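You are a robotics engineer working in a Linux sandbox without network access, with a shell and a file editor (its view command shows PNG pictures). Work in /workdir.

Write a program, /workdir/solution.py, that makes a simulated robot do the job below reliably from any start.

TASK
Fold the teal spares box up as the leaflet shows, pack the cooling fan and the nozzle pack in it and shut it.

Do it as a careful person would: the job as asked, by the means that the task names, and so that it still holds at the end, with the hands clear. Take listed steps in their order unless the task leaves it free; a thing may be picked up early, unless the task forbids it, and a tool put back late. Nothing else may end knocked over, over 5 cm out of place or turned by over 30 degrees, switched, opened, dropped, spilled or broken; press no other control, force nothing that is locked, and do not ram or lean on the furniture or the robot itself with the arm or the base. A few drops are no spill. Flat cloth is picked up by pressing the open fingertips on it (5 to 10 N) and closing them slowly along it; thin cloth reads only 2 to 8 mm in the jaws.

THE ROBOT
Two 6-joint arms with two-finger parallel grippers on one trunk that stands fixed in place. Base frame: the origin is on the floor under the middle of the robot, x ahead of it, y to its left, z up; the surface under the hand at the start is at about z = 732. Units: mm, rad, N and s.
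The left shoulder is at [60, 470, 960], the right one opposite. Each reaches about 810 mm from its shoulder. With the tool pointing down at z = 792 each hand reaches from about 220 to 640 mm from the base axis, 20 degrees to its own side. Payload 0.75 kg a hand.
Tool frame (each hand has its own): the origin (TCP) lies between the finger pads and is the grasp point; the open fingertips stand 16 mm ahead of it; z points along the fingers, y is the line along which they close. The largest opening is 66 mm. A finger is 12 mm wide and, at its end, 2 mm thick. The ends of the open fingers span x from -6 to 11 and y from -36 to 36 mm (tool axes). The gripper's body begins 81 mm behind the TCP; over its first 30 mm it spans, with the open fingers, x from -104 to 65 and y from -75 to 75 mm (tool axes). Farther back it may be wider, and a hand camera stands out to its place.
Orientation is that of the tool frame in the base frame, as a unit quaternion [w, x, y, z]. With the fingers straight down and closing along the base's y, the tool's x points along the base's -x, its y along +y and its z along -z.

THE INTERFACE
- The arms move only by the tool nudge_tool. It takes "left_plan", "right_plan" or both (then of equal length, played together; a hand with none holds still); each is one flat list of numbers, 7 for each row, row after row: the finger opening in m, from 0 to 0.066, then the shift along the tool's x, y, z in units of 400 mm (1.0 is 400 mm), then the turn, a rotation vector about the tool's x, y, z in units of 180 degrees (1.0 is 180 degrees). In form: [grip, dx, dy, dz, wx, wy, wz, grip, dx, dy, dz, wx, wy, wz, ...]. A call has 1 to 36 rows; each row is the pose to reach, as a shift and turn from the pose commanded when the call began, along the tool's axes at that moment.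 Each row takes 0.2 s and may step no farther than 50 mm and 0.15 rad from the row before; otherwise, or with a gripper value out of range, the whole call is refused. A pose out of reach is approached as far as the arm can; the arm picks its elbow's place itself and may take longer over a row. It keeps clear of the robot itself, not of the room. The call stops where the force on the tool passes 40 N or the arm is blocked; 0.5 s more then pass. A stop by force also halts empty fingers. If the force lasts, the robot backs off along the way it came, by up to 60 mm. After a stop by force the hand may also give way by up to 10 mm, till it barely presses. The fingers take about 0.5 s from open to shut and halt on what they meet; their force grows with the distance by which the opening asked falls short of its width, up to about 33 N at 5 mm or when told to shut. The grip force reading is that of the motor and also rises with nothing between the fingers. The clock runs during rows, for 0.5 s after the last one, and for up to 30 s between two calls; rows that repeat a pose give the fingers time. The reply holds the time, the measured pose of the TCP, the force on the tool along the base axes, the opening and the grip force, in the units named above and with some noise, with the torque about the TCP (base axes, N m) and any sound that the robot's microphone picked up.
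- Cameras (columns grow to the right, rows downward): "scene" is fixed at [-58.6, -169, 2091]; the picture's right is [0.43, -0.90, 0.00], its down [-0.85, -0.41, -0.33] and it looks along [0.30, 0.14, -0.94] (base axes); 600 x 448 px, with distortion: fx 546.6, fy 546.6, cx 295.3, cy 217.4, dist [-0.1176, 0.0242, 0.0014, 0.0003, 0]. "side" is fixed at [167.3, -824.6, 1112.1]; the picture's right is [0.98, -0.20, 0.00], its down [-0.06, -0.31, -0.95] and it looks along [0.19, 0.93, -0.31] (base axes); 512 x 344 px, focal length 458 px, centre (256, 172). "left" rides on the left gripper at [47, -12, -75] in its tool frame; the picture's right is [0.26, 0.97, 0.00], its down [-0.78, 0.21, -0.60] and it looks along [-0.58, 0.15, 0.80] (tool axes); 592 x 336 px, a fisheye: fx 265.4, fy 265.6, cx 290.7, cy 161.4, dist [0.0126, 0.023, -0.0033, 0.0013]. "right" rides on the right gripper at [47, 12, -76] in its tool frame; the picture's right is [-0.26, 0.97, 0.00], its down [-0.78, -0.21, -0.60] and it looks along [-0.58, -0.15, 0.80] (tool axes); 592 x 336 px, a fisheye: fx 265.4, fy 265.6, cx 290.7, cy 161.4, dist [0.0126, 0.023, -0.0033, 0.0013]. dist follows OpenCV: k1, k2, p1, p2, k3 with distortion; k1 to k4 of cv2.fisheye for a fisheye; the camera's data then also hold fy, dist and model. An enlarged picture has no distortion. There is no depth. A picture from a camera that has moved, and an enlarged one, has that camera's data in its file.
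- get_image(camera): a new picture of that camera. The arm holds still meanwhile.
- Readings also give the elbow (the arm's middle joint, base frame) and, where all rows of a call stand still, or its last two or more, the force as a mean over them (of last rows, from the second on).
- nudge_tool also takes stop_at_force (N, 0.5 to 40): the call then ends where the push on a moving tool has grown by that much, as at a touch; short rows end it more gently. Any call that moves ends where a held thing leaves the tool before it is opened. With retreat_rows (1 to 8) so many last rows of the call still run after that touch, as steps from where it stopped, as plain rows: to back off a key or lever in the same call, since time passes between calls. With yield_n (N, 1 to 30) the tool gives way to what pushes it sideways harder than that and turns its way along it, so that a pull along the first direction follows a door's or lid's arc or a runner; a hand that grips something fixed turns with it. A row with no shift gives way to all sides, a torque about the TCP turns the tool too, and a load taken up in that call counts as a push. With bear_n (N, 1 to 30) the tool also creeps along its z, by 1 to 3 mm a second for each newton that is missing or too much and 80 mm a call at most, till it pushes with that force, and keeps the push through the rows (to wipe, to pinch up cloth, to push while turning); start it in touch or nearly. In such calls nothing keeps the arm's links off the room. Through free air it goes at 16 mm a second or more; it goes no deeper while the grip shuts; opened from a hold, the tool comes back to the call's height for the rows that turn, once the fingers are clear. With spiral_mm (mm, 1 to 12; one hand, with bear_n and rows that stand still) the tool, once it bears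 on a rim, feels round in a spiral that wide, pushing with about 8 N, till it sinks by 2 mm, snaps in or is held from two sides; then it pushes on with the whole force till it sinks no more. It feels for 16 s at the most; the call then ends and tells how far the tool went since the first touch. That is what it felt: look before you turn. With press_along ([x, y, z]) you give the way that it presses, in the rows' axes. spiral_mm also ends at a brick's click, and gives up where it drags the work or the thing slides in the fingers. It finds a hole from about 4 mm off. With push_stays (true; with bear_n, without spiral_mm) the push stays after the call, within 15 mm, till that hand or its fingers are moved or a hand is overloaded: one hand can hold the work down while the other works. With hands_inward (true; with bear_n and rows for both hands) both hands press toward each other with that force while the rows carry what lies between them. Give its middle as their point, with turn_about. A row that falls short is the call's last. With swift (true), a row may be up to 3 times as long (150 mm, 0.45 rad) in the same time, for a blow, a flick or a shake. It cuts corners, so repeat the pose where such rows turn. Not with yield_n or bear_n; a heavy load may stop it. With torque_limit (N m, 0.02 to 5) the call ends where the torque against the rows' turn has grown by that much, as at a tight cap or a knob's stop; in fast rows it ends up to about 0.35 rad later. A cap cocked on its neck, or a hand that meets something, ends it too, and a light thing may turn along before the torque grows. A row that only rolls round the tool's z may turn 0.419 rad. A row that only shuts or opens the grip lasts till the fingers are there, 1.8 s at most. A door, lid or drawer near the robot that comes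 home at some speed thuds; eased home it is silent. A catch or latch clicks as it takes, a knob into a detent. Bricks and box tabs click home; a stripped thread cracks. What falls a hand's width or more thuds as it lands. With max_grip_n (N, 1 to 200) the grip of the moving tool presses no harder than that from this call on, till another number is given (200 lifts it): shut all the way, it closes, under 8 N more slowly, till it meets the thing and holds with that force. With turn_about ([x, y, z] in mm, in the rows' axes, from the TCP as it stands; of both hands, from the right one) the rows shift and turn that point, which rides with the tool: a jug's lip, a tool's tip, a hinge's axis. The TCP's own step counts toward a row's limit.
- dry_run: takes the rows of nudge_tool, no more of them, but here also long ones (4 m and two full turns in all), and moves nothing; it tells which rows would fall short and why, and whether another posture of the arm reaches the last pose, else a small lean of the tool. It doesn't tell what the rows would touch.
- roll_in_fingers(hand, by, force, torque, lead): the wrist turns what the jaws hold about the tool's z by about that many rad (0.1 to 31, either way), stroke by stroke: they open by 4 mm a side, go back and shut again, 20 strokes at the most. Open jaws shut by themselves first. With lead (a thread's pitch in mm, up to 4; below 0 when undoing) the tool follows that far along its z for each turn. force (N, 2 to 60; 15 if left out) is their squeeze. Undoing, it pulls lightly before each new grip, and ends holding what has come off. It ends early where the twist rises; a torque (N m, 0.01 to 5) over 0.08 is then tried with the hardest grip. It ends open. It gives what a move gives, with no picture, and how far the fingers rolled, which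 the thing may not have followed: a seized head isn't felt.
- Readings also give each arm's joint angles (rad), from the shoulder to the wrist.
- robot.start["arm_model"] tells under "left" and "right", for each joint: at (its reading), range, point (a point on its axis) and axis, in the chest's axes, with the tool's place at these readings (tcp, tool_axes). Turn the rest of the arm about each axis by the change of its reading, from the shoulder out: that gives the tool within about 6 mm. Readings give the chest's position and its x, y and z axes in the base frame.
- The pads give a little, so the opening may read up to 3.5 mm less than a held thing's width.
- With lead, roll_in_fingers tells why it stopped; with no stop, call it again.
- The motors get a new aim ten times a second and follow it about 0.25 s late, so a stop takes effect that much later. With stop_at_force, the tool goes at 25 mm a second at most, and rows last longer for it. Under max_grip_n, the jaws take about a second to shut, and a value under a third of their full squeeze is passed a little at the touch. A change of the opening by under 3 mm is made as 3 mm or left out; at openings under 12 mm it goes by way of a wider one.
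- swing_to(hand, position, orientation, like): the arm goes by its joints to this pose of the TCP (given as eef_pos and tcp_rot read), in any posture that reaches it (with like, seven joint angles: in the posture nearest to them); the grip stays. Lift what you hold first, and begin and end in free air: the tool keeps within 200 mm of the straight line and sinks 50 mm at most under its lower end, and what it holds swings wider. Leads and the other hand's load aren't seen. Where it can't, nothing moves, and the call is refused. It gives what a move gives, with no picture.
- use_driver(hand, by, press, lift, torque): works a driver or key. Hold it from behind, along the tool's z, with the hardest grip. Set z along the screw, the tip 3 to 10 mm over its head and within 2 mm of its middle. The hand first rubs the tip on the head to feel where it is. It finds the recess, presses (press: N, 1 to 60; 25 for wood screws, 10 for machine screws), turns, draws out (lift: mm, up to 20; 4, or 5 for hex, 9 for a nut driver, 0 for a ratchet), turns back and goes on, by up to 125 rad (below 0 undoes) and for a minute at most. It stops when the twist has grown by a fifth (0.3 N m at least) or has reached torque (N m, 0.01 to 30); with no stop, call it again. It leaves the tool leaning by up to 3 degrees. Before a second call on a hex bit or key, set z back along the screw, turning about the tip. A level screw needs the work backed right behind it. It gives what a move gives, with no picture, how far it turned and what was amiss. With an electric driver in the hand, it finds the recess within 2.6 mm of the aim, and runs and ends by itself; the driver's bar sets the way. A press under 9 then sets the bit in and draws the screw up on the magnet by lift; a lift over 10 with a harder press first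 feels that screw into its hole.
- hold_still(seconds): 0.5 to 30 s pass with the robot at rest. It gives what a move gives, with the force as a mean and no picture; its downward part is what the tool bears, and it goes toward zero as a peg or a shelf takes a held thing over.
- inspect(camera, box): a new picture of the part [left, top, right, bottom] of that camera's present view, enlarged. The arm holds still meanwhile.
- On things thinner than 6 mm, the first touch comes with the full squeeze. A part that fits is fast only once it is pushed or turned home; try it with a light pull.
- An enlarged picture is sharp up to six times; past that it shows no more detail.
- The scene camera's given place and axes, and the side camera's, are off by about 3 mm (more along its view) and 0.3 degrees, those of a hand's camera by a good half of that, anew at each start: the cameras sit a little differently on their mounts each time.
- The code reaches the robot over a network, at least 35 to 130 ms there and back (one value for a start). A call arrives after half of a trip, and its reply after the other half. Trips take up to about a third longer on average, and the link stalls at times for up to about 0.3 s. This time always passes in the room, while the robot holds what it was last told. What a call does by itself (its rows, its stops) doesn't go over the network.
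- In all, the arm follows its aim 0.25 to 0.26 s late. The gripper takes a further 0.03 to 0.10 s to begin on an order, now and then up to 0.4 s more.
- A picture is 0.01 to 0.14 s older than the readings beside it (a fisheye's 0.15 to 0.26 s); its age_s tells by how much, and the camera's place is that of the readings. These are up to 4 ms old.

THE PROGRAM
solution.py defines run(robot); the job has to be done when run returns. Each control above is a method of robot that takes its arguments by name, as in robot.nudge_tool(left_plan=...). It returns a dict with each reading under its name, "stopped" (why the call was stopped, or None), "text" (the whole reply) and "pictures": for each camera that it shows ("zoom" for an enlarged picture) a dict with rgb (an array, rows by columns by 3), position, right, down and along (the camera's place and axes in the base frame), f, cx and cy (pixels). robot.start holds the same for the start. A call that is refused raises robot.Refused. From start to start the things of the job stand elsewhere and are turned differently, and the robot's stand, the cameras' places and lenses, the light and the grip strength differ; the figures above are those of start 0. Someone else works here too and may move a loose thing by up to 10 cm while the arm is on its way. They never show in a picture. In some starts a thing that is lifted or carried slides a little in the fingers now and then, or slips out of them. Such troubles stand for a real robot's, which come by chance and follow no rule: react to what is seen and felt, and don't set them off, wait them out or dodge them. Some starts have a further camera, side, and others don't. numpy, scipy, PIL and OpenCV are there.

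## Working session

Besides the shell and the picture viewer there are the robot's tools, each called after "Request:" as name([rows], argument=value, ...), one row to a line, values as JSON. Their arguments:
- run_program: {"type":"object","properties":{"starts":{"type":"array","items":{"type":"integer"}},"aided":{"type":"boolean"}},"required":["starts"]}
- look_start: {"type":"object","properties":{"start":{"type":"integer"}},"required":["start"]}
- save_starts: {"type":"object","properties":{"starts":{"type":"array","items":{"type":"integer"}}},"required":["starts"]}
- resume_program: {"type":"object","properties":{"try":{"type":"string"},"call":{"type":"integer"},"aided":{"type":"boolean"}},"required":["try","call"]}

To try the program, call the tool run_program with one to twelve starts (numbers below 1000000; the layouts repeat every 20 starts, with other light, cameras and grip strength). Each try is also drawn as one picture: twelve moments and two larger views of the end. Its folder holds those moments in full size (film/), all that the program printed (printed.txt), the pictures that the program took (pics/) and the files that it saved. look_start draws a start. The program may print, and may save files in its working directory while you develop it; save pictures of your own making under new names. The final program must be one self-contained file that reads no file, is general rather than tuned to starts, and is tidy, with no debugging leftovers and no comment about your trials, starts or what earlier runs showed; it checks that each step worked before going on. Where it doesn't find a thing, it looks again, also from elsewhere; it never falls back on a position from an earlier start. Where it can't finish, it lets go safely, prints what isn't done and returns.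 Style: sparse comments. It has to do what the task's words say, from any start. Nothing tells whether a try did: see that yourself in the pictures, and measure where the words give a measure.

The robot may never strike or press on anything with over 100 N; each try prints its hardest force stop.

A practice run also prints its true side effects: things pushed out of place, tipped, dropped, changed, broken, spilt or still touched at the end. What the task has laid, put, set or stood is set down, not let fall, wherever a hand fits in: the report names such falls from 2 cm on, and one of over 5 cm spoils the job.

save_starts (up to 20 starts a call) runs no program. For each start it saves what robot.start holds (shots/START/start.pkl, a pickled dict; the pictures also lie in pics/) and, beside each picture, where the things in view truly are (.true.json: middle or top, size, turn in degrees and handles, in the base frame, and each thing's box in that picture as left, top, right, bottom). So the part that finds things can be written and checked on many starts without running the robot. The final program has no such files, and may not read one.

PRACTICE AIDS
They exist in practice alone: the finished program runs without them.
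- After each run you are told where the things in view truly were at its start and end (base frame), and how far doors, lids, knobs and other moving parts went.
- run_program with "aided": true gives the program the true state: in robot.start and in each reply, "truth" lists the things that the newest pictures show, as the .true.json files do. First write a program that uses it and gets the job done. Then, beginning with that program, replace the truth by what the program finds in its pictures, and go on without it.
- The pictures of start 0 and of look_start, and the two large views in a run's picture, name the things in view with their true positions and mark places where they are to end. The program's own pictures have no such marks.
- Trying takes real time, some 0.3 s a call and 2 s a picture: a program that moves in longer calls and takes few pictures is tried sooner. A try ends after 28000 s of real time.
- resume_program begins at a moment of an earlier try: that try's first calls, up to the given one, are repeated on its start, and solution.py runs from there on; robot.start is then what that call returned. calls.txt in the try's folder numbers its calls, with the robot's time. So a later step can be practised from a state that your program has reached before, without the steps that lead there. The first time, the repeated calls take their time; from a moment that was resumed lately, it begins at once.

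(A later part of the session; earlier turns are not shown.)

View /workdir/runs/090_start243/film.png

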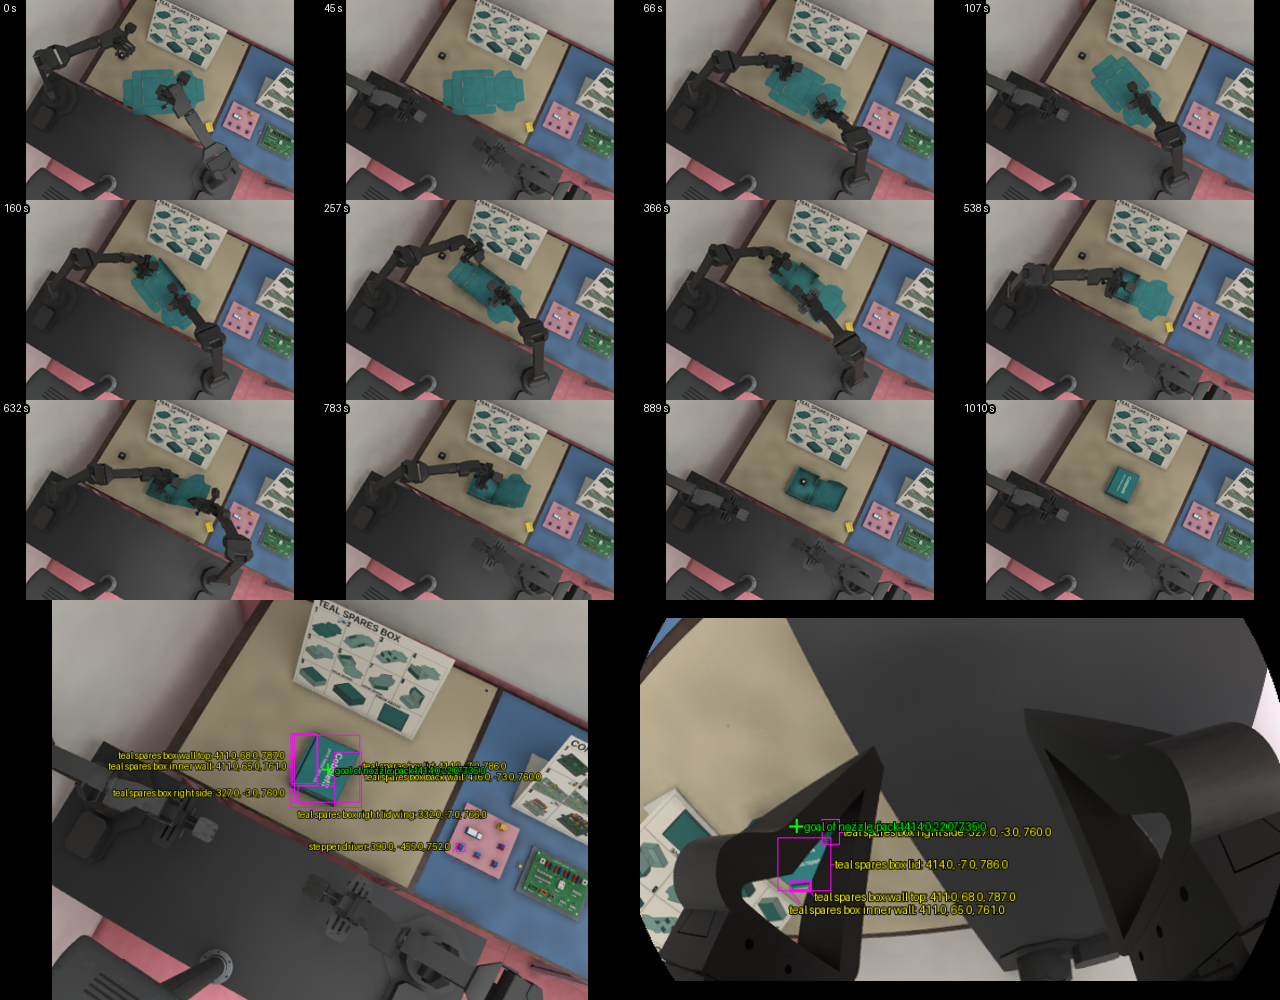

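View /workdir/runs/090_start242/film.png

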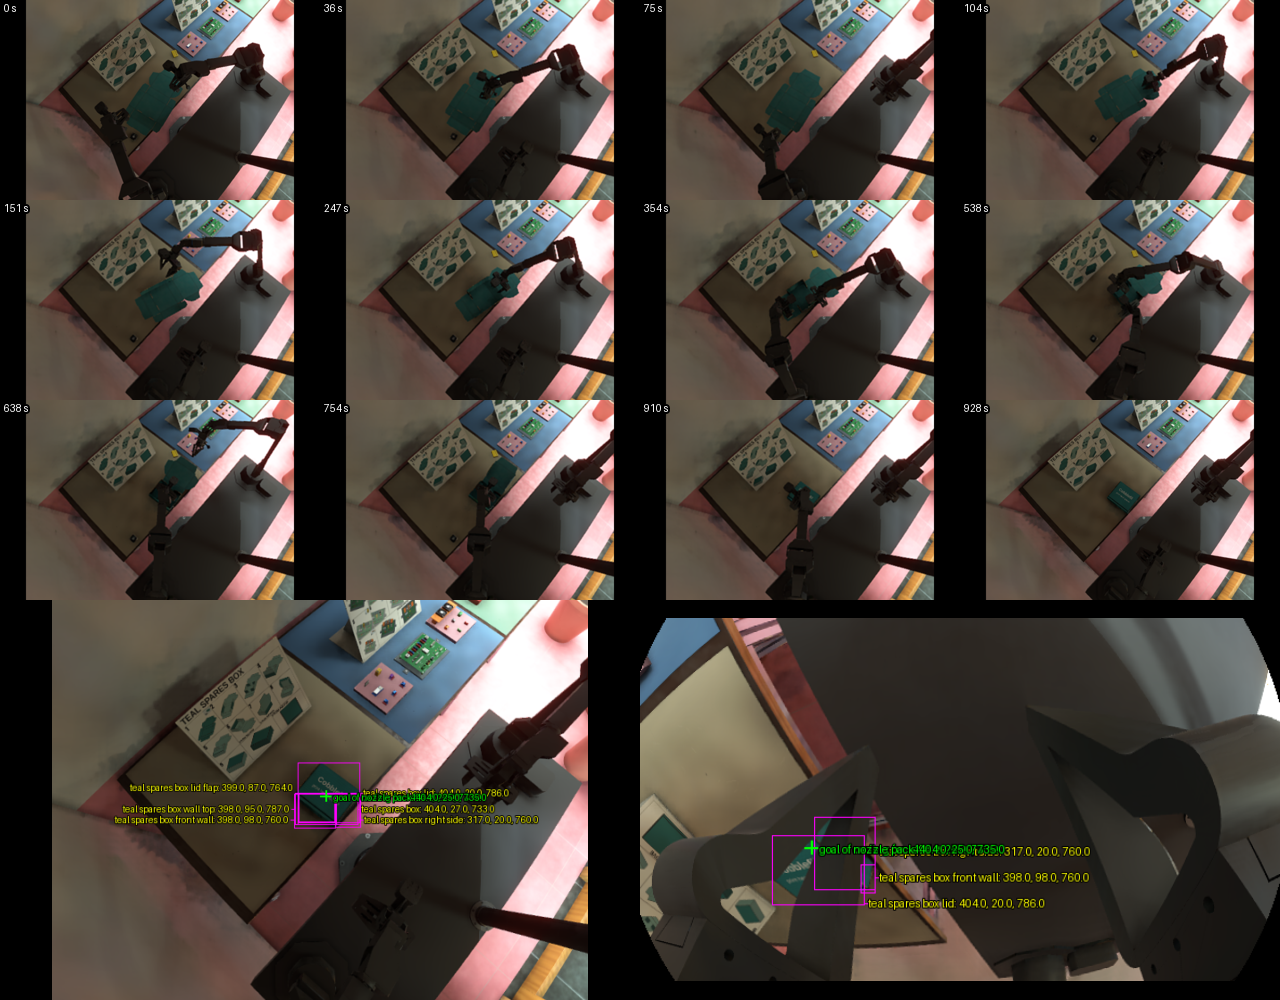

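```bash
cd /workdir; for d in runs/090_start*; do echo "== $d"; cat $d/printed.txt; grep -i -E "slip|slid|left the|leaves|drop|thud|fell" $d/calls.txt | cut -c1-220 | head -5; done
```

```text
== runs/090_start240
The box is folded, packed and shut.
== runs/090_start241
Could not make room for the blank beside the nozzle pack: the nozzle pack is not in the grip.
The box is folded, packed and shut.
== runs/090_start242
Could not lock the inner wall: the front wall is at 52 degrees.
The box is folded, packed and shut.
== runs/090_start243
Could not fold the far wing: the far wing is at 56 degrees.
Could not fold the far wing: the far wing is at 57 degrees.
Could not pack the nozzle pack: the nozzle pack is not in the grip.
The box is folded, packed and shut.
== runs/090_start244
Could not pack the cooling fan: the cooling fan is not in the grip.
The box is folded, packed and shut.
== runs/090_start245
The box is folded, packed and shut.
== runs/090_start246
The box is folded, packed and shut.
== runs/090_start247
The box is folded, packed and shut.
== runs/090_start248
The box is folded, packed and shut.
== runs/090_start249
The box is folded, packed and shut.
```

```bash
cd /workdir; for d in runs/090_start*; do echo "== $d $(grep -c -i click $d/calls.txt)"; done; head -5 runs/090_start245/calls.txt | cut -c1-300; ls runs/090_start245; grep -n -i -E "click|heard|sound" solution.py
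```

```text
== runs/090_start240 0
== runs/090_start241 0
== runs/090_start242 0
== runs/090_start243 0
== runs/090_start244 0
== runs/090_start245 0
== runs/090_start246 0
== runs/090_start247 0
== runs/090_start248 0
== runs/090_start249 0
1 1.7 s swing_to
2 3.6 s swing_to
3 3.7 s get_image
4 4.1 s inspect
5 7.5 s nudge_tool
calls.txt
film
film.png
pics
printed.txt
solution.py
276:        self.clicks = 0
285:        self.clicks += ' '.join(re.findall(r'heard:.*', reply['text'])).count('click')
1139:        """Press on the inner edge of the wall's top, which is found by feel, till both tabs click."""
1154:                    if slid_off or self.rig.clicks >= 2:
1157:            if self.rig.clicks >= 2:
1162:        """Draw the inner wall over, pinch it to the front wall, and press it down till its tabs click."""
1199:        self.expect({'wall top': 90, 'inner wall': 90} if self.rig.clicks else {'wall top': 46, 'inner wall': 60})
1209:        if self.rig.clicks < 2:
1210:            raise Failed('the tabs have not clicked')
```

```bash
cd /workdir; sed -n 1130,1310p solution.py
```

```text
        self.go(worker, *map(arc, np.linspace(10, 82, 10)), speed=60)
        for fold, push in ((0, 6), (20, 10), (45, 12), (70, 14), (88, 15), (102, 15)):
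            self.move({worker: [curl(fold, push)], holder: [on_far_side(box, down=14, forward=4)]}, speed=15, hold=0)
        self.wait(6)
        self.move({worker: [tips(18, 75, pitch=48), tips(-2, 102), tips(-50, 118)], holder: [on_far_side(box)]},
                  speed=60)
        self.expect({'front wall': 49, 'wall top': 47})

    def press_tabs_home(self, clamp):
        """Press on the inner edge of the wall's top, which is found by feel, till both tabs click."""
        arm, v = self.lid_arm, -65.5
        for _ in range(7):
            self.look()
            axes, slid_off = self.box.frame.axes, False
            touch = self.box.frame.pose((-70, v, 58), aim(-100, 64, -20), 0)
            aside = touch.but(axes @ (0, 45, 40))
            self.go(arm, aside, touch.but(Z * 20), touch.but(Z * 10), turn=40, hold=2)
            arm.trim()
            self.go(arm, touch, speed=25, hold=0)
            with suppress(Failed):
                for force in (7, 14, 20, 26, 31):
                    self.move({arm: [touch.but(force=axes @ (0, -0.2, -1) * force)],
                               self.front_arm: [clamp.but(force=-Z * min(force, 14))]}, hold=4)
                    slid_off = arm.miss[2] < -9
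                    if slid_off or self.rig.clicks >= 2:
                        break
            self.move({arm: [touch.but(axes @ (0, 20 * slid_off, 5)), aside], self.front_arm: [clamp]})
            if self.rig.clicks >= 2:
                return
            v += -2.5 if slid_off else 2

    def lock_front(self, attempt):
        """Draw the inner wall over, pinch it to the front wall, and press it down till its tabs click."""
        holder, worker = self.lid_arm, self.front_arm
        if self.box['wall top'] < 25:
            self.raise_front(attempt)
            self.clear()
        self.bring(FOR_FRONT, 50)
        self.hold_far_side()
        self.box = self.box.moved(FOR_LOCK)
        self.go(holder, on_far_side(self.box.frame, down=2), on_far_side(self.box.frame, down=8), speed=50, turn=15)
        self.look()
        face = self.box.frame.sub((8, -71.6 - HALF_CARD, HALF_CARD), Rz(90))

        def astride(x, z, ramp, grip):
            return face.pose((x, 0, z), Ry(ramp) @ aim(90, 62 - ramp / 3), grip, point=(5, grip / 2, 16))

        narrow = [(-99, 91, -25, 44), (-89, 57, -25, 44), (-34, 57, -25, 44), (-18, 55, -22, 44), (-11, 47, -20, 44)]
        wide = [(-68, 91, -35, 66), (-56, 36, -35, 66), (0, 36, -35, 66)]
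        approach = [astride(*pose) for pose in (wide if self.box['inner wall'] > 25 else narrow)]
        clamp = face.pose((0, -28, 24), aim(90, 54), 0, point=(5, 5, 16))
        self.go(worker, *approach[:2], speed=150, turn=45)
        self.go(worker, *approach[2:], speed=50)
        self.go(worker, astride(0, 38, -16, 42), astride(0, 24, -10, 42), speed=40)
        self.go(worker, astride(0, 14, -4, 35), astride(0, 6, 0, 30), astride(0, 5, 0, 24), speed=18, hold=3)
        self.go(worker, astride(0, 8, 0, 12).but(grip=24), speed=15, hold=2)
        self.go(worker, worker.goal.but(grip=3), hold=5)
        self.go(worker, worker.goal.but(grip=17), hold=3)
        self.go(worker, clamp.but(grip=17), speed=30)
        self.go(worker, clamp, hold=5, max_grip_n=12)
        self.expect({'front wall': 90, 'wall top': 72, 'inner wall': 108, 'near side': 88, 'far side': 88,
                     'near front ear': 90, 'far front ear': 90})
        self.go(holder, holder.goal.but(), holder.goal.but(grip=30), holder.goal.but(Z * 70, 30))
        if 6 < worker.width < 13:
            with suppress(Failed):
                self.press_tabs_home(clamp)
        self.clear(holder)
        self.go(worker, clamp.but(grip=24), hold=3, max_grip_n=200)
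        self.go(worker, astride(0, 24, -10, 42), *(astride(*pose) for pose in wide[::-1]), speed=70)
        self.expect({'wall top': 90, 'inner wall': 90} if self.rig.clicks else {'wall top': 46, 'inner wall': 60})

    def seat_front(self, attempt):
        """Press the wall's top down flat, so that the tabs are right home."""
        self.bring(FOR_LID, 25)
        fixed = {'front wall', 'wall top', 'inner wall', 'near side', 'far side', 'near front ear', 'far front ear'}
        self.expect(dict.fromkeys(fixed, 90))
        self.loose -= fixed
        self.press(self.front_arm, (0, -68, 56), (90,), (88, 82, 76), 26, grip=50, above=40)
        self.wait(2)
        if self.rig.clicks < 2:
            raise Failed('the tabs have not clicked')

    def raise_back(self, attempt):
        """Tip the box by its front wall, take the flap, and pull the lid and the back wall upright."""
        holder, worker = self.front_arm, self.lid_arm
        self.bring(FOR_LID, 12)
        box, rest = self.box.frame, self.box['back wall']

        def clasp(tilt, grip=0, z=14, push=0):
            frame = box.about((0, -73, 1), Rx(tilt)).sub((8, -68.3, 0), Rz(90))
            return frame.pose((0, 0, z), aim(90, 62), grip, (0, 0, -push))

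        def lid(tilt, slope):
            return lid_frame(box.about((0, -73, 1), Rx(tilt)), slope)

        def arc(slope, pull=0):
            return on_flap(lid(0, slope), np.interp(slope, (45, 97), (0, -10)), pull=pull)

        tilt = max(22 - 0.7 * rest, 0)
        self.move({holder: [clasp(0, 40, 90)], worker: [on_flap(lid(tilt, rest - 2), 8, 66, 90).but(Z * 60)]},
                  speed=180, turn=45)
        self.confirm(8)
        self.move({holder: [clasp(0, 40)], worker: [on_flap(lid(tilt, rest - 2), 8, 66, 90)]}, speed=80)
        self.take_card(holder, 5, 14)
        self.go(holder, clasp(tilt), turn=15)
        self.go(worker, on_flap(lid(tilt, rest - 2), 8, 66), speed=80)
        self.go(worker, worker.goal.but(grip=0), hold=4)
        if worker.width < 0.8:
            self.go(worker, on_flap(lid(tilt, rest - 2), 8, 66, 90))
            self.go(holder, clasp(0), turn=15)
            raise Failed('the flap is not in the grip')
        shares, slope = np.linspace(1, 0, 5), max(38, rest)
        self.move({holder: [clasp(tilt * t) for t in shares] + [clasp(0, push=10)],
                   worker: [on_flap(lid(tilt * t, slope + (rest - slope) * t), 8 * t, pull=1) for t in shares]},
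                  speed=60, turn=15)
        self.go(worker, *(arc(angle, 2) for angle in np.linspace(slope, 97, 9)), speed=90)
        self.wait(7)
        self.go(worker, *map(arc, np.linspace(97, 44, 6)), speed=110)
        self.go(worker, worker.goal.but(grip=50), on_flap(lid(0, 44), 0, 56, 90))
        self.expect({'back wall': 42})
        self.loose.add('lid')

    def hold_floor(self):
        self.bring(FOR_LID, 25)
        self.press(self.front_arm, (0, 30, 3), (90, 100, 80, 110), (68, 64, 76), 26, above=90)

    def slope(self):
        """The back wall's angle at which a straight lid would have its end where the real one has."""
        return self.box['back wall'] + 0.7 * self.box['lid']

    def fold_wing(self, su, attempt):
        """Turn a wing up in the grip, then push it over and pinch it to the lid so that it stays upright."""
        worker = self.lid_arm
        self.hold_floor()
        c, s = cs(9)
        R = np.array([[su * c, 0, -s], [-su * s, 0, -c], [0, su, 0]])
        gap, lag, start = 19.5 - min(attempt, 2), 3 + 3 * su, self.box[f'{ENDS[su]} wing']

        def crease(lift=0):
            return lid_frame(self.box.frame, self.slope() + lift).sub(axes=np.diag([su, 1, 1])).sub((82, 0, 0))

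        def grip(fold, opening=0, along=90, lift=0):
            return crease(lift).pose(Ry(-fold) @ (27, along, 0), Ry(-fold) @ R, opening)

        def upper(u, height, opening, roll, along=90):
            return crease().pose((u, along, height), Ry(roll) @ R, opening, point=(2.5, su * opening / 2, 16))

        self.go(worker, on_flap(lid_frame(self.box.frame, self.slope()), 0, 56, 90), speed=180, turn=45)
        if start < 35:
            self.go(worker, grip(start, 56, 150), speed=120)
            self.go(worker, grip(start, 56), speed=80)
            self.take_card(worker)
            self.go(worker, *(grip(fold, lift=min(fold / 15, 3)) for fold in np.linspace(start, 102, 5)), turn=35)
            self.wait(3)
            self.go(worker, grip(78, lift=2), grip(55), grip(55, 30), grip(55, 30, 142), turn=35)
        self.go(worker, upper(54, 26, 50, 8, 142), upper(54, 26, 56, 8), turn=45)
        self.go(worker, upper(24, 27, 58, 8), upper(8, 32, 58, 7), upper(-6, 33, 58, 6), upper(-20 - lag, 33, 44, 3),
                upper(-32 - lag, 32, 34, 0), speed=40)
        self.go(worker, upper(-38 - lag, gap - HALF_CARD, gap, 0), speed=20, hold=3)
        self.wait(7)
        self.go(worker, upper(-36, 52, 58, 0), upper(-36, 52, 58, 0, 150), speed=60)
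        self.expect({f'{ENDS[su]} wing': 92})

    def fold_flap(self, attempt):
        worker = self.lid_arm
        self.hold_floor()
        start = self.box['flap']

        def grip(fold, opening=0, out=24):
            give = 8 * min((fold - start) / 60, 1)
            return on_flap(lid_frame(self.box.frame, self.slope() - give), fold, opening, out)

        self.go(worker, grip(start, 56, 90), speed=180, turn=45)
        self.go(worker, grip(start, 56), speed=100)
        self.take_card(worker)
        self.go(worker, *map(grip, np.linspace(start, 98, 5)), turn=35)
        self.wait(7)
        self.go(worker, grip(80), grip(60), grip(60, 30), grip(60, 30, 80), turn=35)
        self.expect({'back wall': 32, 'lid': 0, 'flap': 57})

    def shut(self, attempt):
```

Request:
run_program(starts=[250,251,252,253,254,255,256,257,258,259])

```text
start 250: the program ran to its end; ended at 976 s after 465 calls; force stops 0; side effects: none; picture: runs/091_start250/film.png
truly, at the start (base frame, mm): teal spares box middle [396.0, 102.0, 733.0], turned -172.0 degrees; cooling fan middle [367.0, 375.0, 742.0], turned -71.0 degrees; teal spares box inside top [396.0, 101.0, 735.0], turned -172.0 degrees; nozzle pack middle [433.0, -303.0, 741.0], turned 179.0 degrees; teal spares box right back ear middle [298.0, -11.0, 733.0], turned to 0.0 degrees (shut 90.0, open 0.0); teal spares box right lid wing middle [323.0, -105.0, 733.0], turned to 0.0 degrees (shut 90.0, open 0.0); teal spares box back wall middle [410.0, 5.0, 733.0], turned to -0.0 degrees (shut 90.0, open 0.0); teal spares box right side middle [284.0, 86.0, 733.0], turned to -0.0 degrees (shut 90.0, open 0.0); teal spares box lid middle [424.0, -87.0, 733.0], turned to -0.0 degrees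 (shut 90.0, open 0.0); teal spares box wall top middle [378.0, 229.0, 733.0], turned to -0.0 degrees (shut 90.0, open 0.0); teal spares box inner wall middle [374.0, 258.0, 733.0], turned to -0.0 degrees (shut 90.0, open 0.0); teal spares box lid flap middle [436.0, -175.0, 733.0], turned to 0.0 degrees (shut 90.0, open 0.0); teal spares box front wall middle [382.0, 200.0, 733.0], turned to -0.0 degrees (shut 90.0, open 0.0); teal spares box right front ear middle [270.0, 183.0, 733.0], turned to -0.0 degrees (shut 90.0, open 0.0); teal spares box left lid wing middle [525.0, -76.0, 733.0], turned to 0.0 degrees (shut 90.0, open 0.0); teal spares box left front ear middle [494.0, 215.0, 733.0], turned to -0.0 degrees (shut 90.0, open 0.0)
truly, at the end (base frame, mm): teal spares box middle [411.0, 6.0, 733.0], turned -175.0 degrees; cooling fan middle [430.0, 15.0, 745.0], turned 1.0 degrees; teal spares box inside top [411.0, 4.0, 735.0], turned -175.0 degrees; nozzle pack middle [375.0, -13.0, 744.0], turned -179.0 degrees; teal spares box right front ear middle [348.0, 69.0, 760.0], turned to 89.6 degrees (shut 90.0, open 0.0); teal spares box right back ear middle [359.0, -66.0, 760.0], turned to 91.5 degrees (shut 90.0, open 0.0); teal spares box right lid wing middle [331.0, -4.0, 766.0], turned to 94.7 degrees (shut 90.0, open 0.0); teal spares box right side middle [324.0, -1.0, 760.0], turned to 89.3 degrees (shut 90.0, open 0.0); teal spares box wall top middle [405.0, 74.0, 787.0], turned to 86.7 degrees (shut 90.0, open 0.0); teal spares box front wall middle [405.0, 77.0, 760.0], turned to 89.5 degrees (shut 90.0, open 0.0); teal spares box inner wall middle [405.0, 70.0, 761.0], turned to 92.5 degrees (shut 90.0, open 0.0); teal spares box lid flap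 middle [406.0, 66.0, 764.0], turned to 87.4 degrees (shut 90.0, open 0.0); teal spares box back wall middle [416.0, -67.0, 760.0], turned to 87.8 degrees (shut 90.0, open 0.0); teal spares box lid middle [411.0, -1.0, 786.0], turned to 92.4 degrees (shut 90.0, open 0.0)
truly, parts that move: teal spares box right back ear turns from 90 (shut) to 0 (open) degrees: 0 at the start, -9 to 161.7 on the way, 91.5 at the end; teal spares box right lid wing turns from 90 (shut) to 0 (open) degrees: 0 at the start, 0 to 159.1 on the way, 94.7 at the end; teal spares box back wall turns from 90 (shut) to 0 (open) degrees: -0 at the start, -1.2 to 90.6 on the way, 87.8 at the end; teal spares box right side turns from 90 (shut) to 0 (open) degrees: -0 at the start, -0 to 139 on the way, 89.3 at the end; teal spares box lid turns from 90 (shut) to 0 (open) degrees: -0 at the start, -2.2 to 92.4 on the way, 92.4 at the end; teal spares box wall top turns from 90 (shut) to 0 (open) degrees: -0 at the start, -0 to 88.6 on the way, 86.7 at the end; teal spares box inner wall turns from 90 (shut) to 0 (open) degrees: -0 at the start, -0 to 115.2 on the way, 92.5 at the end; teal spares box lid flap turns from 90 (shut) to 0 (open) degrees: 0 at the start, -9.8 to 117.5 on the way, 87.4 at the end
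Could not pack the nozzle pack: the nozzle pack is not in the grip.
Could not pack the nozzle pack: the lid hangs over the nozzle pack.
The box is folded, packed and shut.

start 251: the program ran to its end; ended at 964 s after 454 calls; force stops 0; side effects: none; picture: runs/091_start251/film.png
truly, at the start (base frame, mm): teal spares box middle [478.0, 160.0, 733.0], turned -175.0 degrees; cooling fan middle [463.0, 442.0, 742.0], turned 92.0 degrees; teal spares box inside top [478.0, 158.0, 735.0], turned -175.0 degrees; nozzle pack middle [366.0, -181.0, 741.0], turned 151.0 degrees; teal spares box right front ear middle [357.0, 248.0, 733.0], turned to -0.0 degrees (shut 90.0, open 0.0); teal spares box right lid wing middle [391.0, -42.0, 733.0], turned to 0.0 degrees (shut 90.0, open 0.0); teal spares box right side middle [365.0, 151.0, 733.0], turned to -0.0 degrees (shut 90.0, open 0.0); teal spares box right back ear middle [373.0, 54.0, 733.0], turned to 0.0 degrees (shut 90.0, open 0.0); teal spares box front wall middle [470.0, 258.0, 733.0], turned to -0.0 degrees (shut 90.0, open 0.0); teal spares box wall top middle [467.0, 288.0, 733.0], turned to -0.0 degrees (shut 90.0, open 0.0); teal spares box inner wall middle [465.0, 317.0, 733.0], turned to -0.0 degrees (shut 90.0, open 0.0); teal spares box lid middle [493.0, -31.0, 733.0], turned to -0.0 degrees (shut 90.0, open 0.0); teal spares box lid flap middle [500.0, -119.0, 733.0], turned to 0.0 degrees (shut 90.0, open 0.0); teal spares box back wall middle [485.0, 62.0, 733.0], turned to -0.0 degrees (shut 90.0, open 0.0); teal spares box left lid wing middle [595.0, -26.0, 733.0], turned to 0.0 degrees (shut 90.0, open 0.0); teal spares box left front ear middle [582.0,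 266.0, 733.0], turned to -0.0 degrees (shut 90.0, open 0.0)
truly, at the end (base frame, mm): teal spares box middle [401.0, 19.0, 733.0], turned -177.0 degrees; cooling fan middle [422.0, 29.0, 745.0], turned 90.0 degrees; teal spares box inside top [401.0, 17.0, 735.0], turned -177.0 degrees; nozzle pack middle [365.0, 0.0, 744.0], turned -179.0 degrees; teal spares box right front ear middle [339.0, 84.0, 760.0], turned to 89.6 degrees (shut 90.0, open 0.0); teal spares box right side middle [314.0, 14.0, 760.0], turned to 89.3 degrees (shut 90.0, open 0.0); teal spares box right back ear middle [347.0, -51.0, 760.0], turned to 93.1 degrees (shut 90.0, open 0.0); teal spares box right lid wing middle [320.0, 11.0, 767.0], turned to 94.3 degrees (shut 90.0, open 0.0); teal spares box wall top middle [397.0, 87.0, 787.0], turned to 88.8 degrees (shut 90.0, open 0.0); teal spares box front wall middle [396.0, 91.0, 760.0], turned to 89.5 degrees (shut 90.0, open 0.0); teal spares box lid flap middle [397.0, 79.0, 765.0], turned to 87.9 degrees (shut 90.0, open 0.0); teal spares box inner wall middle [397.0, 83.0, 761.0], turned to 90.4 degrees (shut 90.0, open 0.0); stepper driver middle [390.0, -405.0, 752.0], turned -90.0 degrees; teal spares box back wall middle [405.0, -54.0, 760.0], turned to 88.0 degrees (shut 90.0, open 0.0); teal spares box lid middle [401.0, 12.0, 787.0], turned to 91.9 degrees (shut 90.0, open 0.0); stepper driver middle [390.0, -460.0, 752.0], turned 0.0 degrees
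truly, parts that move: teal spares box right front ear turns from 90 (shut) to 0 (open) degrees: -0 at the start, -13.8 to 162.2 on the way, 89.6 at the end; teal spares box right lid wing turns from 90 (shut) to 0 (open) degrees: 0 at the start, -0.1 to 160.3 on the way, 94.3 at the end; teal spares box right side turns from 90 (shut) to 0 (open) degrees: -0 at the start, -0 to 141.3 on the way, 89.3 at the end; teal spares box right back ear turns from 90 (shut) to 0 (open) degrees: 0 at the start, -13.8 to 163.9 on the way, 93.1 at the end; teal spares box front wall turns from 90 (shut) to 0 (open) degrees: -0 at the start, -0.1 to 91.2 on the way, 89.5 at the end; teal spares box wall top turns from 90 (shut) to 0 (open) degrees: -0 at the start, -0 to 97.3 on the way, 88.8 at the end; teal spares box inner wall turns from 90 (shut) to 0 (open) degrees: -0 at the start, -0 to 110.3 on the way, 90.4 at the end; teal spares box lid turns from 90 (shut) to 0 (open) degrees: -0 at the start, -1.6 to 91.9 on the way, 91.9 at the end
Could not make room for the blank beside the nozzle pack: the nozzle pack is not in the grip.
Could not lock the inner wall: the front wall is at 53 degrees.
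The box is folded, packed and shut.

start 252: the program ran to its end; ended at 886 s after 422 calls; force stops 0; side effects: none; picture: runs/091_start252/film.png
truly, at the start (base frame, mm): teal spares box middle [383.0, 12.0, 733.0], turned 166.0 degrees; cooling fan middle [305.0, 317.0, 742.0], turned -106.0 degrees; teal spares box inside top [382.0, 11.0, 735.0], turned 166.0 degrees; nozzle pack middle [529.0, -314.0, 741.0], turned -128.0 degrees; teal spares box left lid wing middle [434.0, -201.0, 733.0], turned to 0.0 degrees (shut 90.0, open 0.0); teal spares box lid middle [336.0, -173.0, 733.0], turned to -0.0 degrees (shut 90.0, open 0.0); teal spares box left back ear middle [468.0, -110.0, 733.0], turned to 0.0 degrees (shut 90.0, open 0.0); teal spares box inner wall middle [421.0, 165.0, 733.0], turned to -0.0 degrees (shut 90.0, open 0.0); teal spares box wall top middle [414.0, 137.0, 733.0], turned to -0.0 degrees (shut 90.0, open 0.0); teal spares box lid flap middle [314.0, -259.0, 733.0], turned to 0.0 degrees (shut 90.0, open 0.0); teal spares box front wall middle [407.0, 108.0, 733.0], turned to -0.0 degrees (shut 90.0, open 0.0); teal spares box back wall middle [358.0, -83.0, 733.0], turned to -0.0 degrees (shut 90.0, open 0.0); teal spares box right front ear middle [297.0, 135.0, 733.0], turned to -0.0 degrees (shut 90.0, open 0.0); teal spares box left front ear middle [516.0, 79.0, 733.0], turned to -0.0 degrees (shut 90.0, open 0.0); teal spares box right lid wing middle [236.0, -151.0, 733.0], turned to 0.0 degrees (shut 90.0, open 0.0); teal spares box left side middle [492.0, -15.0, 733.0], turned to -0.0 degrees (shut 90.0, open 0.0)
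truly, at the end (base frame, mm): teal spares box middle [403.0, 17.0, 733.0], turned -177.0 degrees; cooling fan middle [427.0, 26.0, 745.0], turned -90.0 degrees; teal spares box inside top [403.0, 16.0, 735.0], turned -177.0 degrees; nozzle pack middle [365.0, 1.0, 744.0], turned -179.0 degrees; teal spares box right front ear middle [342.0, 83.0, 760.0], turned to 89.6 degrees (shut 90.0, open 0.0); teal spares box right side middle [316.0, 13.0, 760.0], turned to 89.3 degrees (shut 90.0, open 0.0); teal spares box right lid wing middle [322.0, 9.0, 766.0], turned to 93.6 degrees (shut 90.0, open 0.0); teal spares box right back ear middle [349.0, -54.0, 760.0], turned to 89.7 degrees (shut 90.0, open 0.0); teal spares box wall top middle [399.0, 86.0, 787.0], turned to 87.8 degrees (shut 90.0, open 0.0); teal spares box front wall middle [399.0, 89.0, 760.0], turned to 89.5 degrees (shut 90.0, open 0.0); teal spares box inner wall middle [399.0, 82.0, 761.0], turned to 91.4 degrees (shut 90.0, open 0.0); teal spares box lid flap middle [400.0, 78.0, 764.0], turned to 87.0 degrees (shut 90.0, open 0.0); teal spares box back wall middle [406.0, -55.0, 760.0], turned to 87.7 degrees (shut 90.0, open 0.0); teal spares box lid middle [403.0, 10.0, 786.0], turned to 92.7 degrees (shut 90.0, open 0.0); stepper driver middle [390.0, -455.0, 752.0], turned -90.0 degrees
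truly, parts that move: teal spares box left lid wing turns from 90 (shut) to 0 (open) degrees: 0 at the start, 0 to 157 on the way, 93 at the end; teal spares box lid turns from 90 (shut) to 0 (open) degrees: -0 at the start, -2.1 to 92.7 on the way, 92.7 at the end; teal spares box left back ear turns from 90 (shut) to 0 (open) degrees: 0 at the start, -6.8 to 162.4 on the way, 90.1 at the end; teal spares box inner wall turns from 90 (shut) to 0 (open) degrees: -0 at the start, -0 to 110.5 on the way, 91.4 at the end; teal spares box wall top turns from 90 (shut) to 0 (open) degrees: -0 at the start, -0 to 93.3 on the way, 87.8 at the end; teal spares box lid flap turns from 90 (shut) to 0 (open) degrees: 0 at the start, -9 to 106.8 on the way, 87 at the end; teal spares box front wall turns from 90 (shut) to 0 (open) degrees: -0 at the start, -0.1 to 91.1 on the way, 89.5 at the end; teal spares box back wall turns from 90 (shut) to 0 (open) degrees: -0 at the start, -1.7 to 90.6 on the way, 87.7 at the end
Could not lock the inner wall: the front wall is at 53 degrees.
The box is folded, packed and shut.

start 253: the program ran to its end; ended at 837 s after 386 calls; force stops 0; side effects: none; picture: runs/091_start253/film.png
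truly, at the start (base frame, mm): teal spares box middle [449.0, 37.0, 733.0], turned 164.0 degrees; cooling fan middle [482.0, 395.0, 742.0], turned 17.0 degrees; teal spares box inside top [449.0, 36.0, 735.0], turned 164.0 degrees; nozzle pack middle [574.0, -229.0, 741.0], turned -13.0 degrees; teal spares box right lid wing middle [297.0, -121.0, 733.0], turned to 0.0 degrees (shut 90.0, open 0.0); teal spares box lid middle [396.0, -147.0, 733.0], turned to -0.0 degrees (shut 90.0, open 0.0); teal spares box right back ear middle [313.0, -25.0, 733.0], turned to 0.0 degrees (shut 90.0, open 0.0); teal spares box back wall middle [422.0, -57.0, 733.0], turned to -0.0 degrees (shut 90.0, open 0.0); teal spares box lid flap middle [371.0, -231.0, 733.0], turned to 0.0 degrees (shut 90.0, open 0.0); teal spares box right front ear middle [368.0, 162.0, 733.0], turned to -0.0 degrees (shut 90.0, open 0.0); teal spares box right side middle [340.0, 69.0, 733.0], turned to -0.0 degrees (shut 90.0, open 0.0); teal spares box left lid wing middle [493.0, -178.0, 733.0], turned to 0.0 degrees (shut 90.0, open 0.0); teal spares box left back ear middle [530.0, -88.0, 733.0], turned to 0.0 degrees (shut 90.0, open 0.0); teal spares box front wall middle [476.0, 132.0, 733.0], turned to -0.0 degrees (shut 90.0, open 0.0); teal spares box wall top middle [485.0, 160.0, 733.0], turned to -0.0 degrees (shut 90.0, open 0.0); teal spares box inner wall middle [493.0, 189.0, 733.0], turned to -0.0 degrees (shut 90.0, open 0.0)
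truly, at the end (base frame, mm): teal spares box middle [408.0, 12.0, 733.0], turned -175.0 degrees; cooling fan middle [431.0, 19.0, 745.0], turned 89.0 degrees; teal spares box inside top [408.0, 10.0, 735.0], turned -175.0 degrees; nozzle pack middle [371.0, -7.0, 744.0], turned 2.0 degrees; teal spares box right front ear middle [345.0, 75.0, 760.0], turned to 89.6 degrees (shut 90.0, open 0.0); teal spares box right back ear middle [356.0, -60.0, 760.0], turned to 91.6 degrees (shut 90.0, open 0.0); teal spares box right side middle [321.0, 4.0, 760.0], turned to 89.4 degrees (shut 90.0, open 0.0); teal spares box right lid wing middle [328.0, 1.0, 766.0], turned to 94.2 degrees (shut 90.0, open 0.0); teal spares box wall top middle [402.0, 80.0, 787.0], turned to 87.5 degrees (shut 90.0, open 0.0); teal spares box front wall middle [402.0, 83.0, 760.0], turned to 89.5 degrees (shut 90.0, open 0.0); teal spares box inner wall middle [402.0, 76.0, 761.0], turned to 91.7 degrees (shut 90.0, open 0.0); teal spares box lid flap middle [403.0, 72.0, 764.0], turned to 87.3 degrees (shut 90.0, open 0.0); teal spares box back wall middle [414.0, -61.0, 760.0], turned to 87.8 degrees (shut 90.0, open 0.0); teal spares box lid middle [408.0, 5.0, 786.0], turned to 92.5 degrees (shut 90.0, open 0.0)
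truly, parts that move: teal spares box right lid wing turns from 90 (shut) to 0 (open) degrees: 0 at the start, -0.3 to 159.5 on the way, 94.2 at the end; teal spares box lid turns from 90 (shut) to 0 (open) degrees: -0 at the start, -2 to 92.5 on the way, 92.5 at the end; teal spares box right back ear turns from 90 (shut) to 0 (open) degrees: 0 at the start, -14.6 to 163.1 on the way, 91.6 at the end; teal spares box back wall turns from 90 (shut) to 0 (open) degrees: -0 at the start, -1.2 to 90.6 on the way, 87.8 at the end; teal spares box lid flap turns from 90 (shut) to 0 (open) degrees: 0 at the start, -10.7 to 117.4 on the way, 87.3 at the end; teal spares box right front ear turns from 90 (shut) to 0 (open) degrees: -0 at the start, -14.7 to 162 on the way, 89.6 at the end; teal spares box right side turns from 90 (shut) to 0 (open) degrees: -0 at the start, -0 to 141.7 on the way, 89.4 at the end; teal spares box left lid wing turns from 90 (shut) to 0 (open) degrees: 0 at the start, 0 to 157.8 on the way, 93.7 at the end
Could not make room for the blank beside the nozzle pack: the nozzle pack is not in the grip.
The box is folded, packed and shut.

start 254: the program ran to its end; ended at 856 s after 423 calls; force stops 0; side effects: none; picture: runs/091_start254/film.png
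truly, at the start (base frame, mm): teal spares box middle [457.0, 20.0, 733.0], turned -176.0 degrees; cooling fan middle [682.0, 379.0, 742.0], turned 87.0 degrees; teal spares box inside top [457.0, 18.0, 735.0], turned -176.0 degrees; nozzle pack middle [530.0, -344.0, 741.0], turned -165.0 degrees; teal spares box right back ear middle [352.0, -86.0, 733.0], turned to 0.0 degrees (shut 90.0, open 0.0); teal spares box right lid wing middle [371.0, -182.0, 733.0], turned to 0.0 degrees (shut 90.0, open 0.0); teal spares box right side middle [344.0, 11.0, 733.0], turned to -0.0 degrees (shut 90.0, open 0.0); teal spares box back wall middle [465.0, -78.0, 733.0], turned to -0.0 degrees (shut 90.0, open 0.0); teal spares box lid middle [472.0, -171.0, 733.0], turned to -0.0 degrees (shut 90.0, open 0.0); teal spares box right front ear middle [337.0, 108.0, 733.0], turned to -0.0 degrees (shut 90.0, open 0.0); teal spares box lid flap middle [479.0, -259.0, 733.0], turned to 0.0 degrees (shut 90.0, open 0.0); teal spares box wall top middle [448.0, 148.0, 733.0], turned to -0.0 degrees (shut 90.0, open 0.0); teal spares box inner wall middle [445.0, 177.0, 733.0], turned to -0.0 degrees (shut 90.0, open 0.0); teal spares box front wall middle [450.0, 118.0, 733.0], turned to -0.0 degrees (shut 90.0, open 0.0); teal spares box left lid wing middle [574.0, -166.0, 733.0], turned to 0.0 degrees (shut 90.0, open 0.0); teal spares box left back ear middle [577.0, -69.0, 733.0], turned to 0.0 degrees (shut 90.0, open 0.0)
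truly, at the end (base frame, mm): teal spares box middle [404.0, 12.0, 733.0], turned -176.0 degrees; cooling fan middle [425.0, 21.0, 745.0], turned 90.0 degrees; teal spares box inside top [404.0, 11.0, 735.0], turned -176.0 degrees; nozzle pack middle [366.0, -7.0, 744.0], turned 180.0 degrees; teal spares box right front ear middle [342.0, 77.0, 760.0], turned to 89.6 degrees (shut 90.0, open 0.0); teal spares box right side middle [317.0, 6.0, 760.0], turned to 89.4 degrees (shut 90.0, open 0.0); teal spares box right back ear middle [352.0, -59.0, 760.0], turned to 91.0 degrees (shut 90.0, open 0.0); teal spares box right lid wing middle [324.0, 3.0, 766.0], turned to 95.2 degrees (shut 90.0, open 0.0); teal spares box wall top middle [399.0, 81.0, 787.0], turned to 87.9 degrees (shut 90.0, open 0.0); teal spares box front wall middle [399.0, 84.0, 760.0], turned to 89.5 degrees (shut 90.0, open 0.0); teal spares box inner wall middle [399.0, 77.0, 761.0], turned to 91.3 degrees (shut 90.0, open 0.0); teal spares box lid flap middle [400.0, 73.0, 763.0], turned to 87.1 degrees (shut 90.0, open 0.0); teal spares box back wall middle [409.0, -60.0, 760.0], turned to 87.8 degrees (shut 90.0, open 0.0); teal spares box lid middle [404.0, 5.0, 786.0], turned to 92.7 degrees (shut 90.0, open 0.0)
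truly, parts that move: teal spares box right back ear turns from 90 (shut) to 0 (open) degrees: 0 at the start, -13.5 to 160.8 on the way, 91 at the end; teal spares box right lid wing turns from 90 (shut) to 0 (open) degrees: 0 at the start, -0.2 to 160.1 on the way, 95.2 at the end; teal spares box right side turns from 90 (shut) to 0 (open) degrees: -0 at the start, -0.1 to 141.2 on the way, 89.4 at the end; teal spares box back wall turns from 90 (shut) to 0 (open) degrees: -0 at the start, -1.4 to 90.6 on the way, 87.8 at the end; teal spares box lid turns from 90 (shut) to 0 (open) degrees: -0 at the start, -1.2 to 92.7 on the way, 92.7 at the end; teal spares box right front ear turns from 90 (shut) to 0 (open) degrees: -0 at the start, -13.5 to 161.8 on the way, 89.6 at the end; teal spares box lid flap turns from 90 (shut) to 0 (open) degrees: 0 at the start, -10.5 to 121.4 on the way, 87.1 at the end; teal spares box wall top turns from 90 (shut) to 0 (open) degrees: -0 at the start, -0 to 90 on the way, 87.9 at the end
The box is folded, packed and shut.

start 255: the program ran to its end; ended at 809 s after 389 calls; force stops 0; side effects: none; picture: runs/091_start255/film.png
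truly, at the start (base frame, mm): teal spares box middle [452.0, 66.0, 733.0], turned -5.0 degrees; cooling fan middle [293.0, 403.0, 742.0], turned -152.0 degrees; teal spares box inside top [452.0, 68.0, 735.0], turned -5.0 degrees; nozzle pack middle [324.0, -278.0, 741.0], turned -180.0 degrees; teal spares box left front ear middle [330.0, -21.0, 733.0], turned to -0.0 degrees (shut 90.0, open 0.0); teal spares box left lid wing middle [368.0, 269.0, 733.0], turned to 0.0 degrees (shut 90.0, open 0.0); teal spares box wall top middle [440.0, -61.0, 733.0], turned to -0.0 degrees (shut 90.0, open 0.0); teal spares box inner wall middle [437.0, -91.0, 733.0], turned to -0.0 degrees (shut 90.0, open 0.0); teal spares box front wall middle [443.0, -32.0, 733.0], turned to -0.0 degrees (shut 90.0, open 0.0); teal spares box lid middle [469.0, 257.0, 733.0], turned to 0.0 degrees (shut 90.0, open 0.0); teal spares box left back ear middle [348.0, 174.0, 733.0], turned to 0.0 degrees (shut 90.0, open 0.0); teal spares box back wall middle [461.0, 164.0, 733.0], turned to -0.0 degrees (shut 90.0, open 0.0); teal spares box left side middle [339.0, 77.0, 733.0], turned to -0.0 degrees (shut 90.0, open 0.0); teal spares box lid flap middle [477.0, 345.0, 733.0], turned to 0.0 degrees (shut 90.0, open 0.0); teal spares box right lid wing middle [571.0, 251.0, 733.0], turned to 0.0 degrees (shut 90.0, open 0.0); teal spares box right back ear middle [573.0, 153.0, 733.0], turned to 0.0 degrees (shut 90.0, open 0.0)
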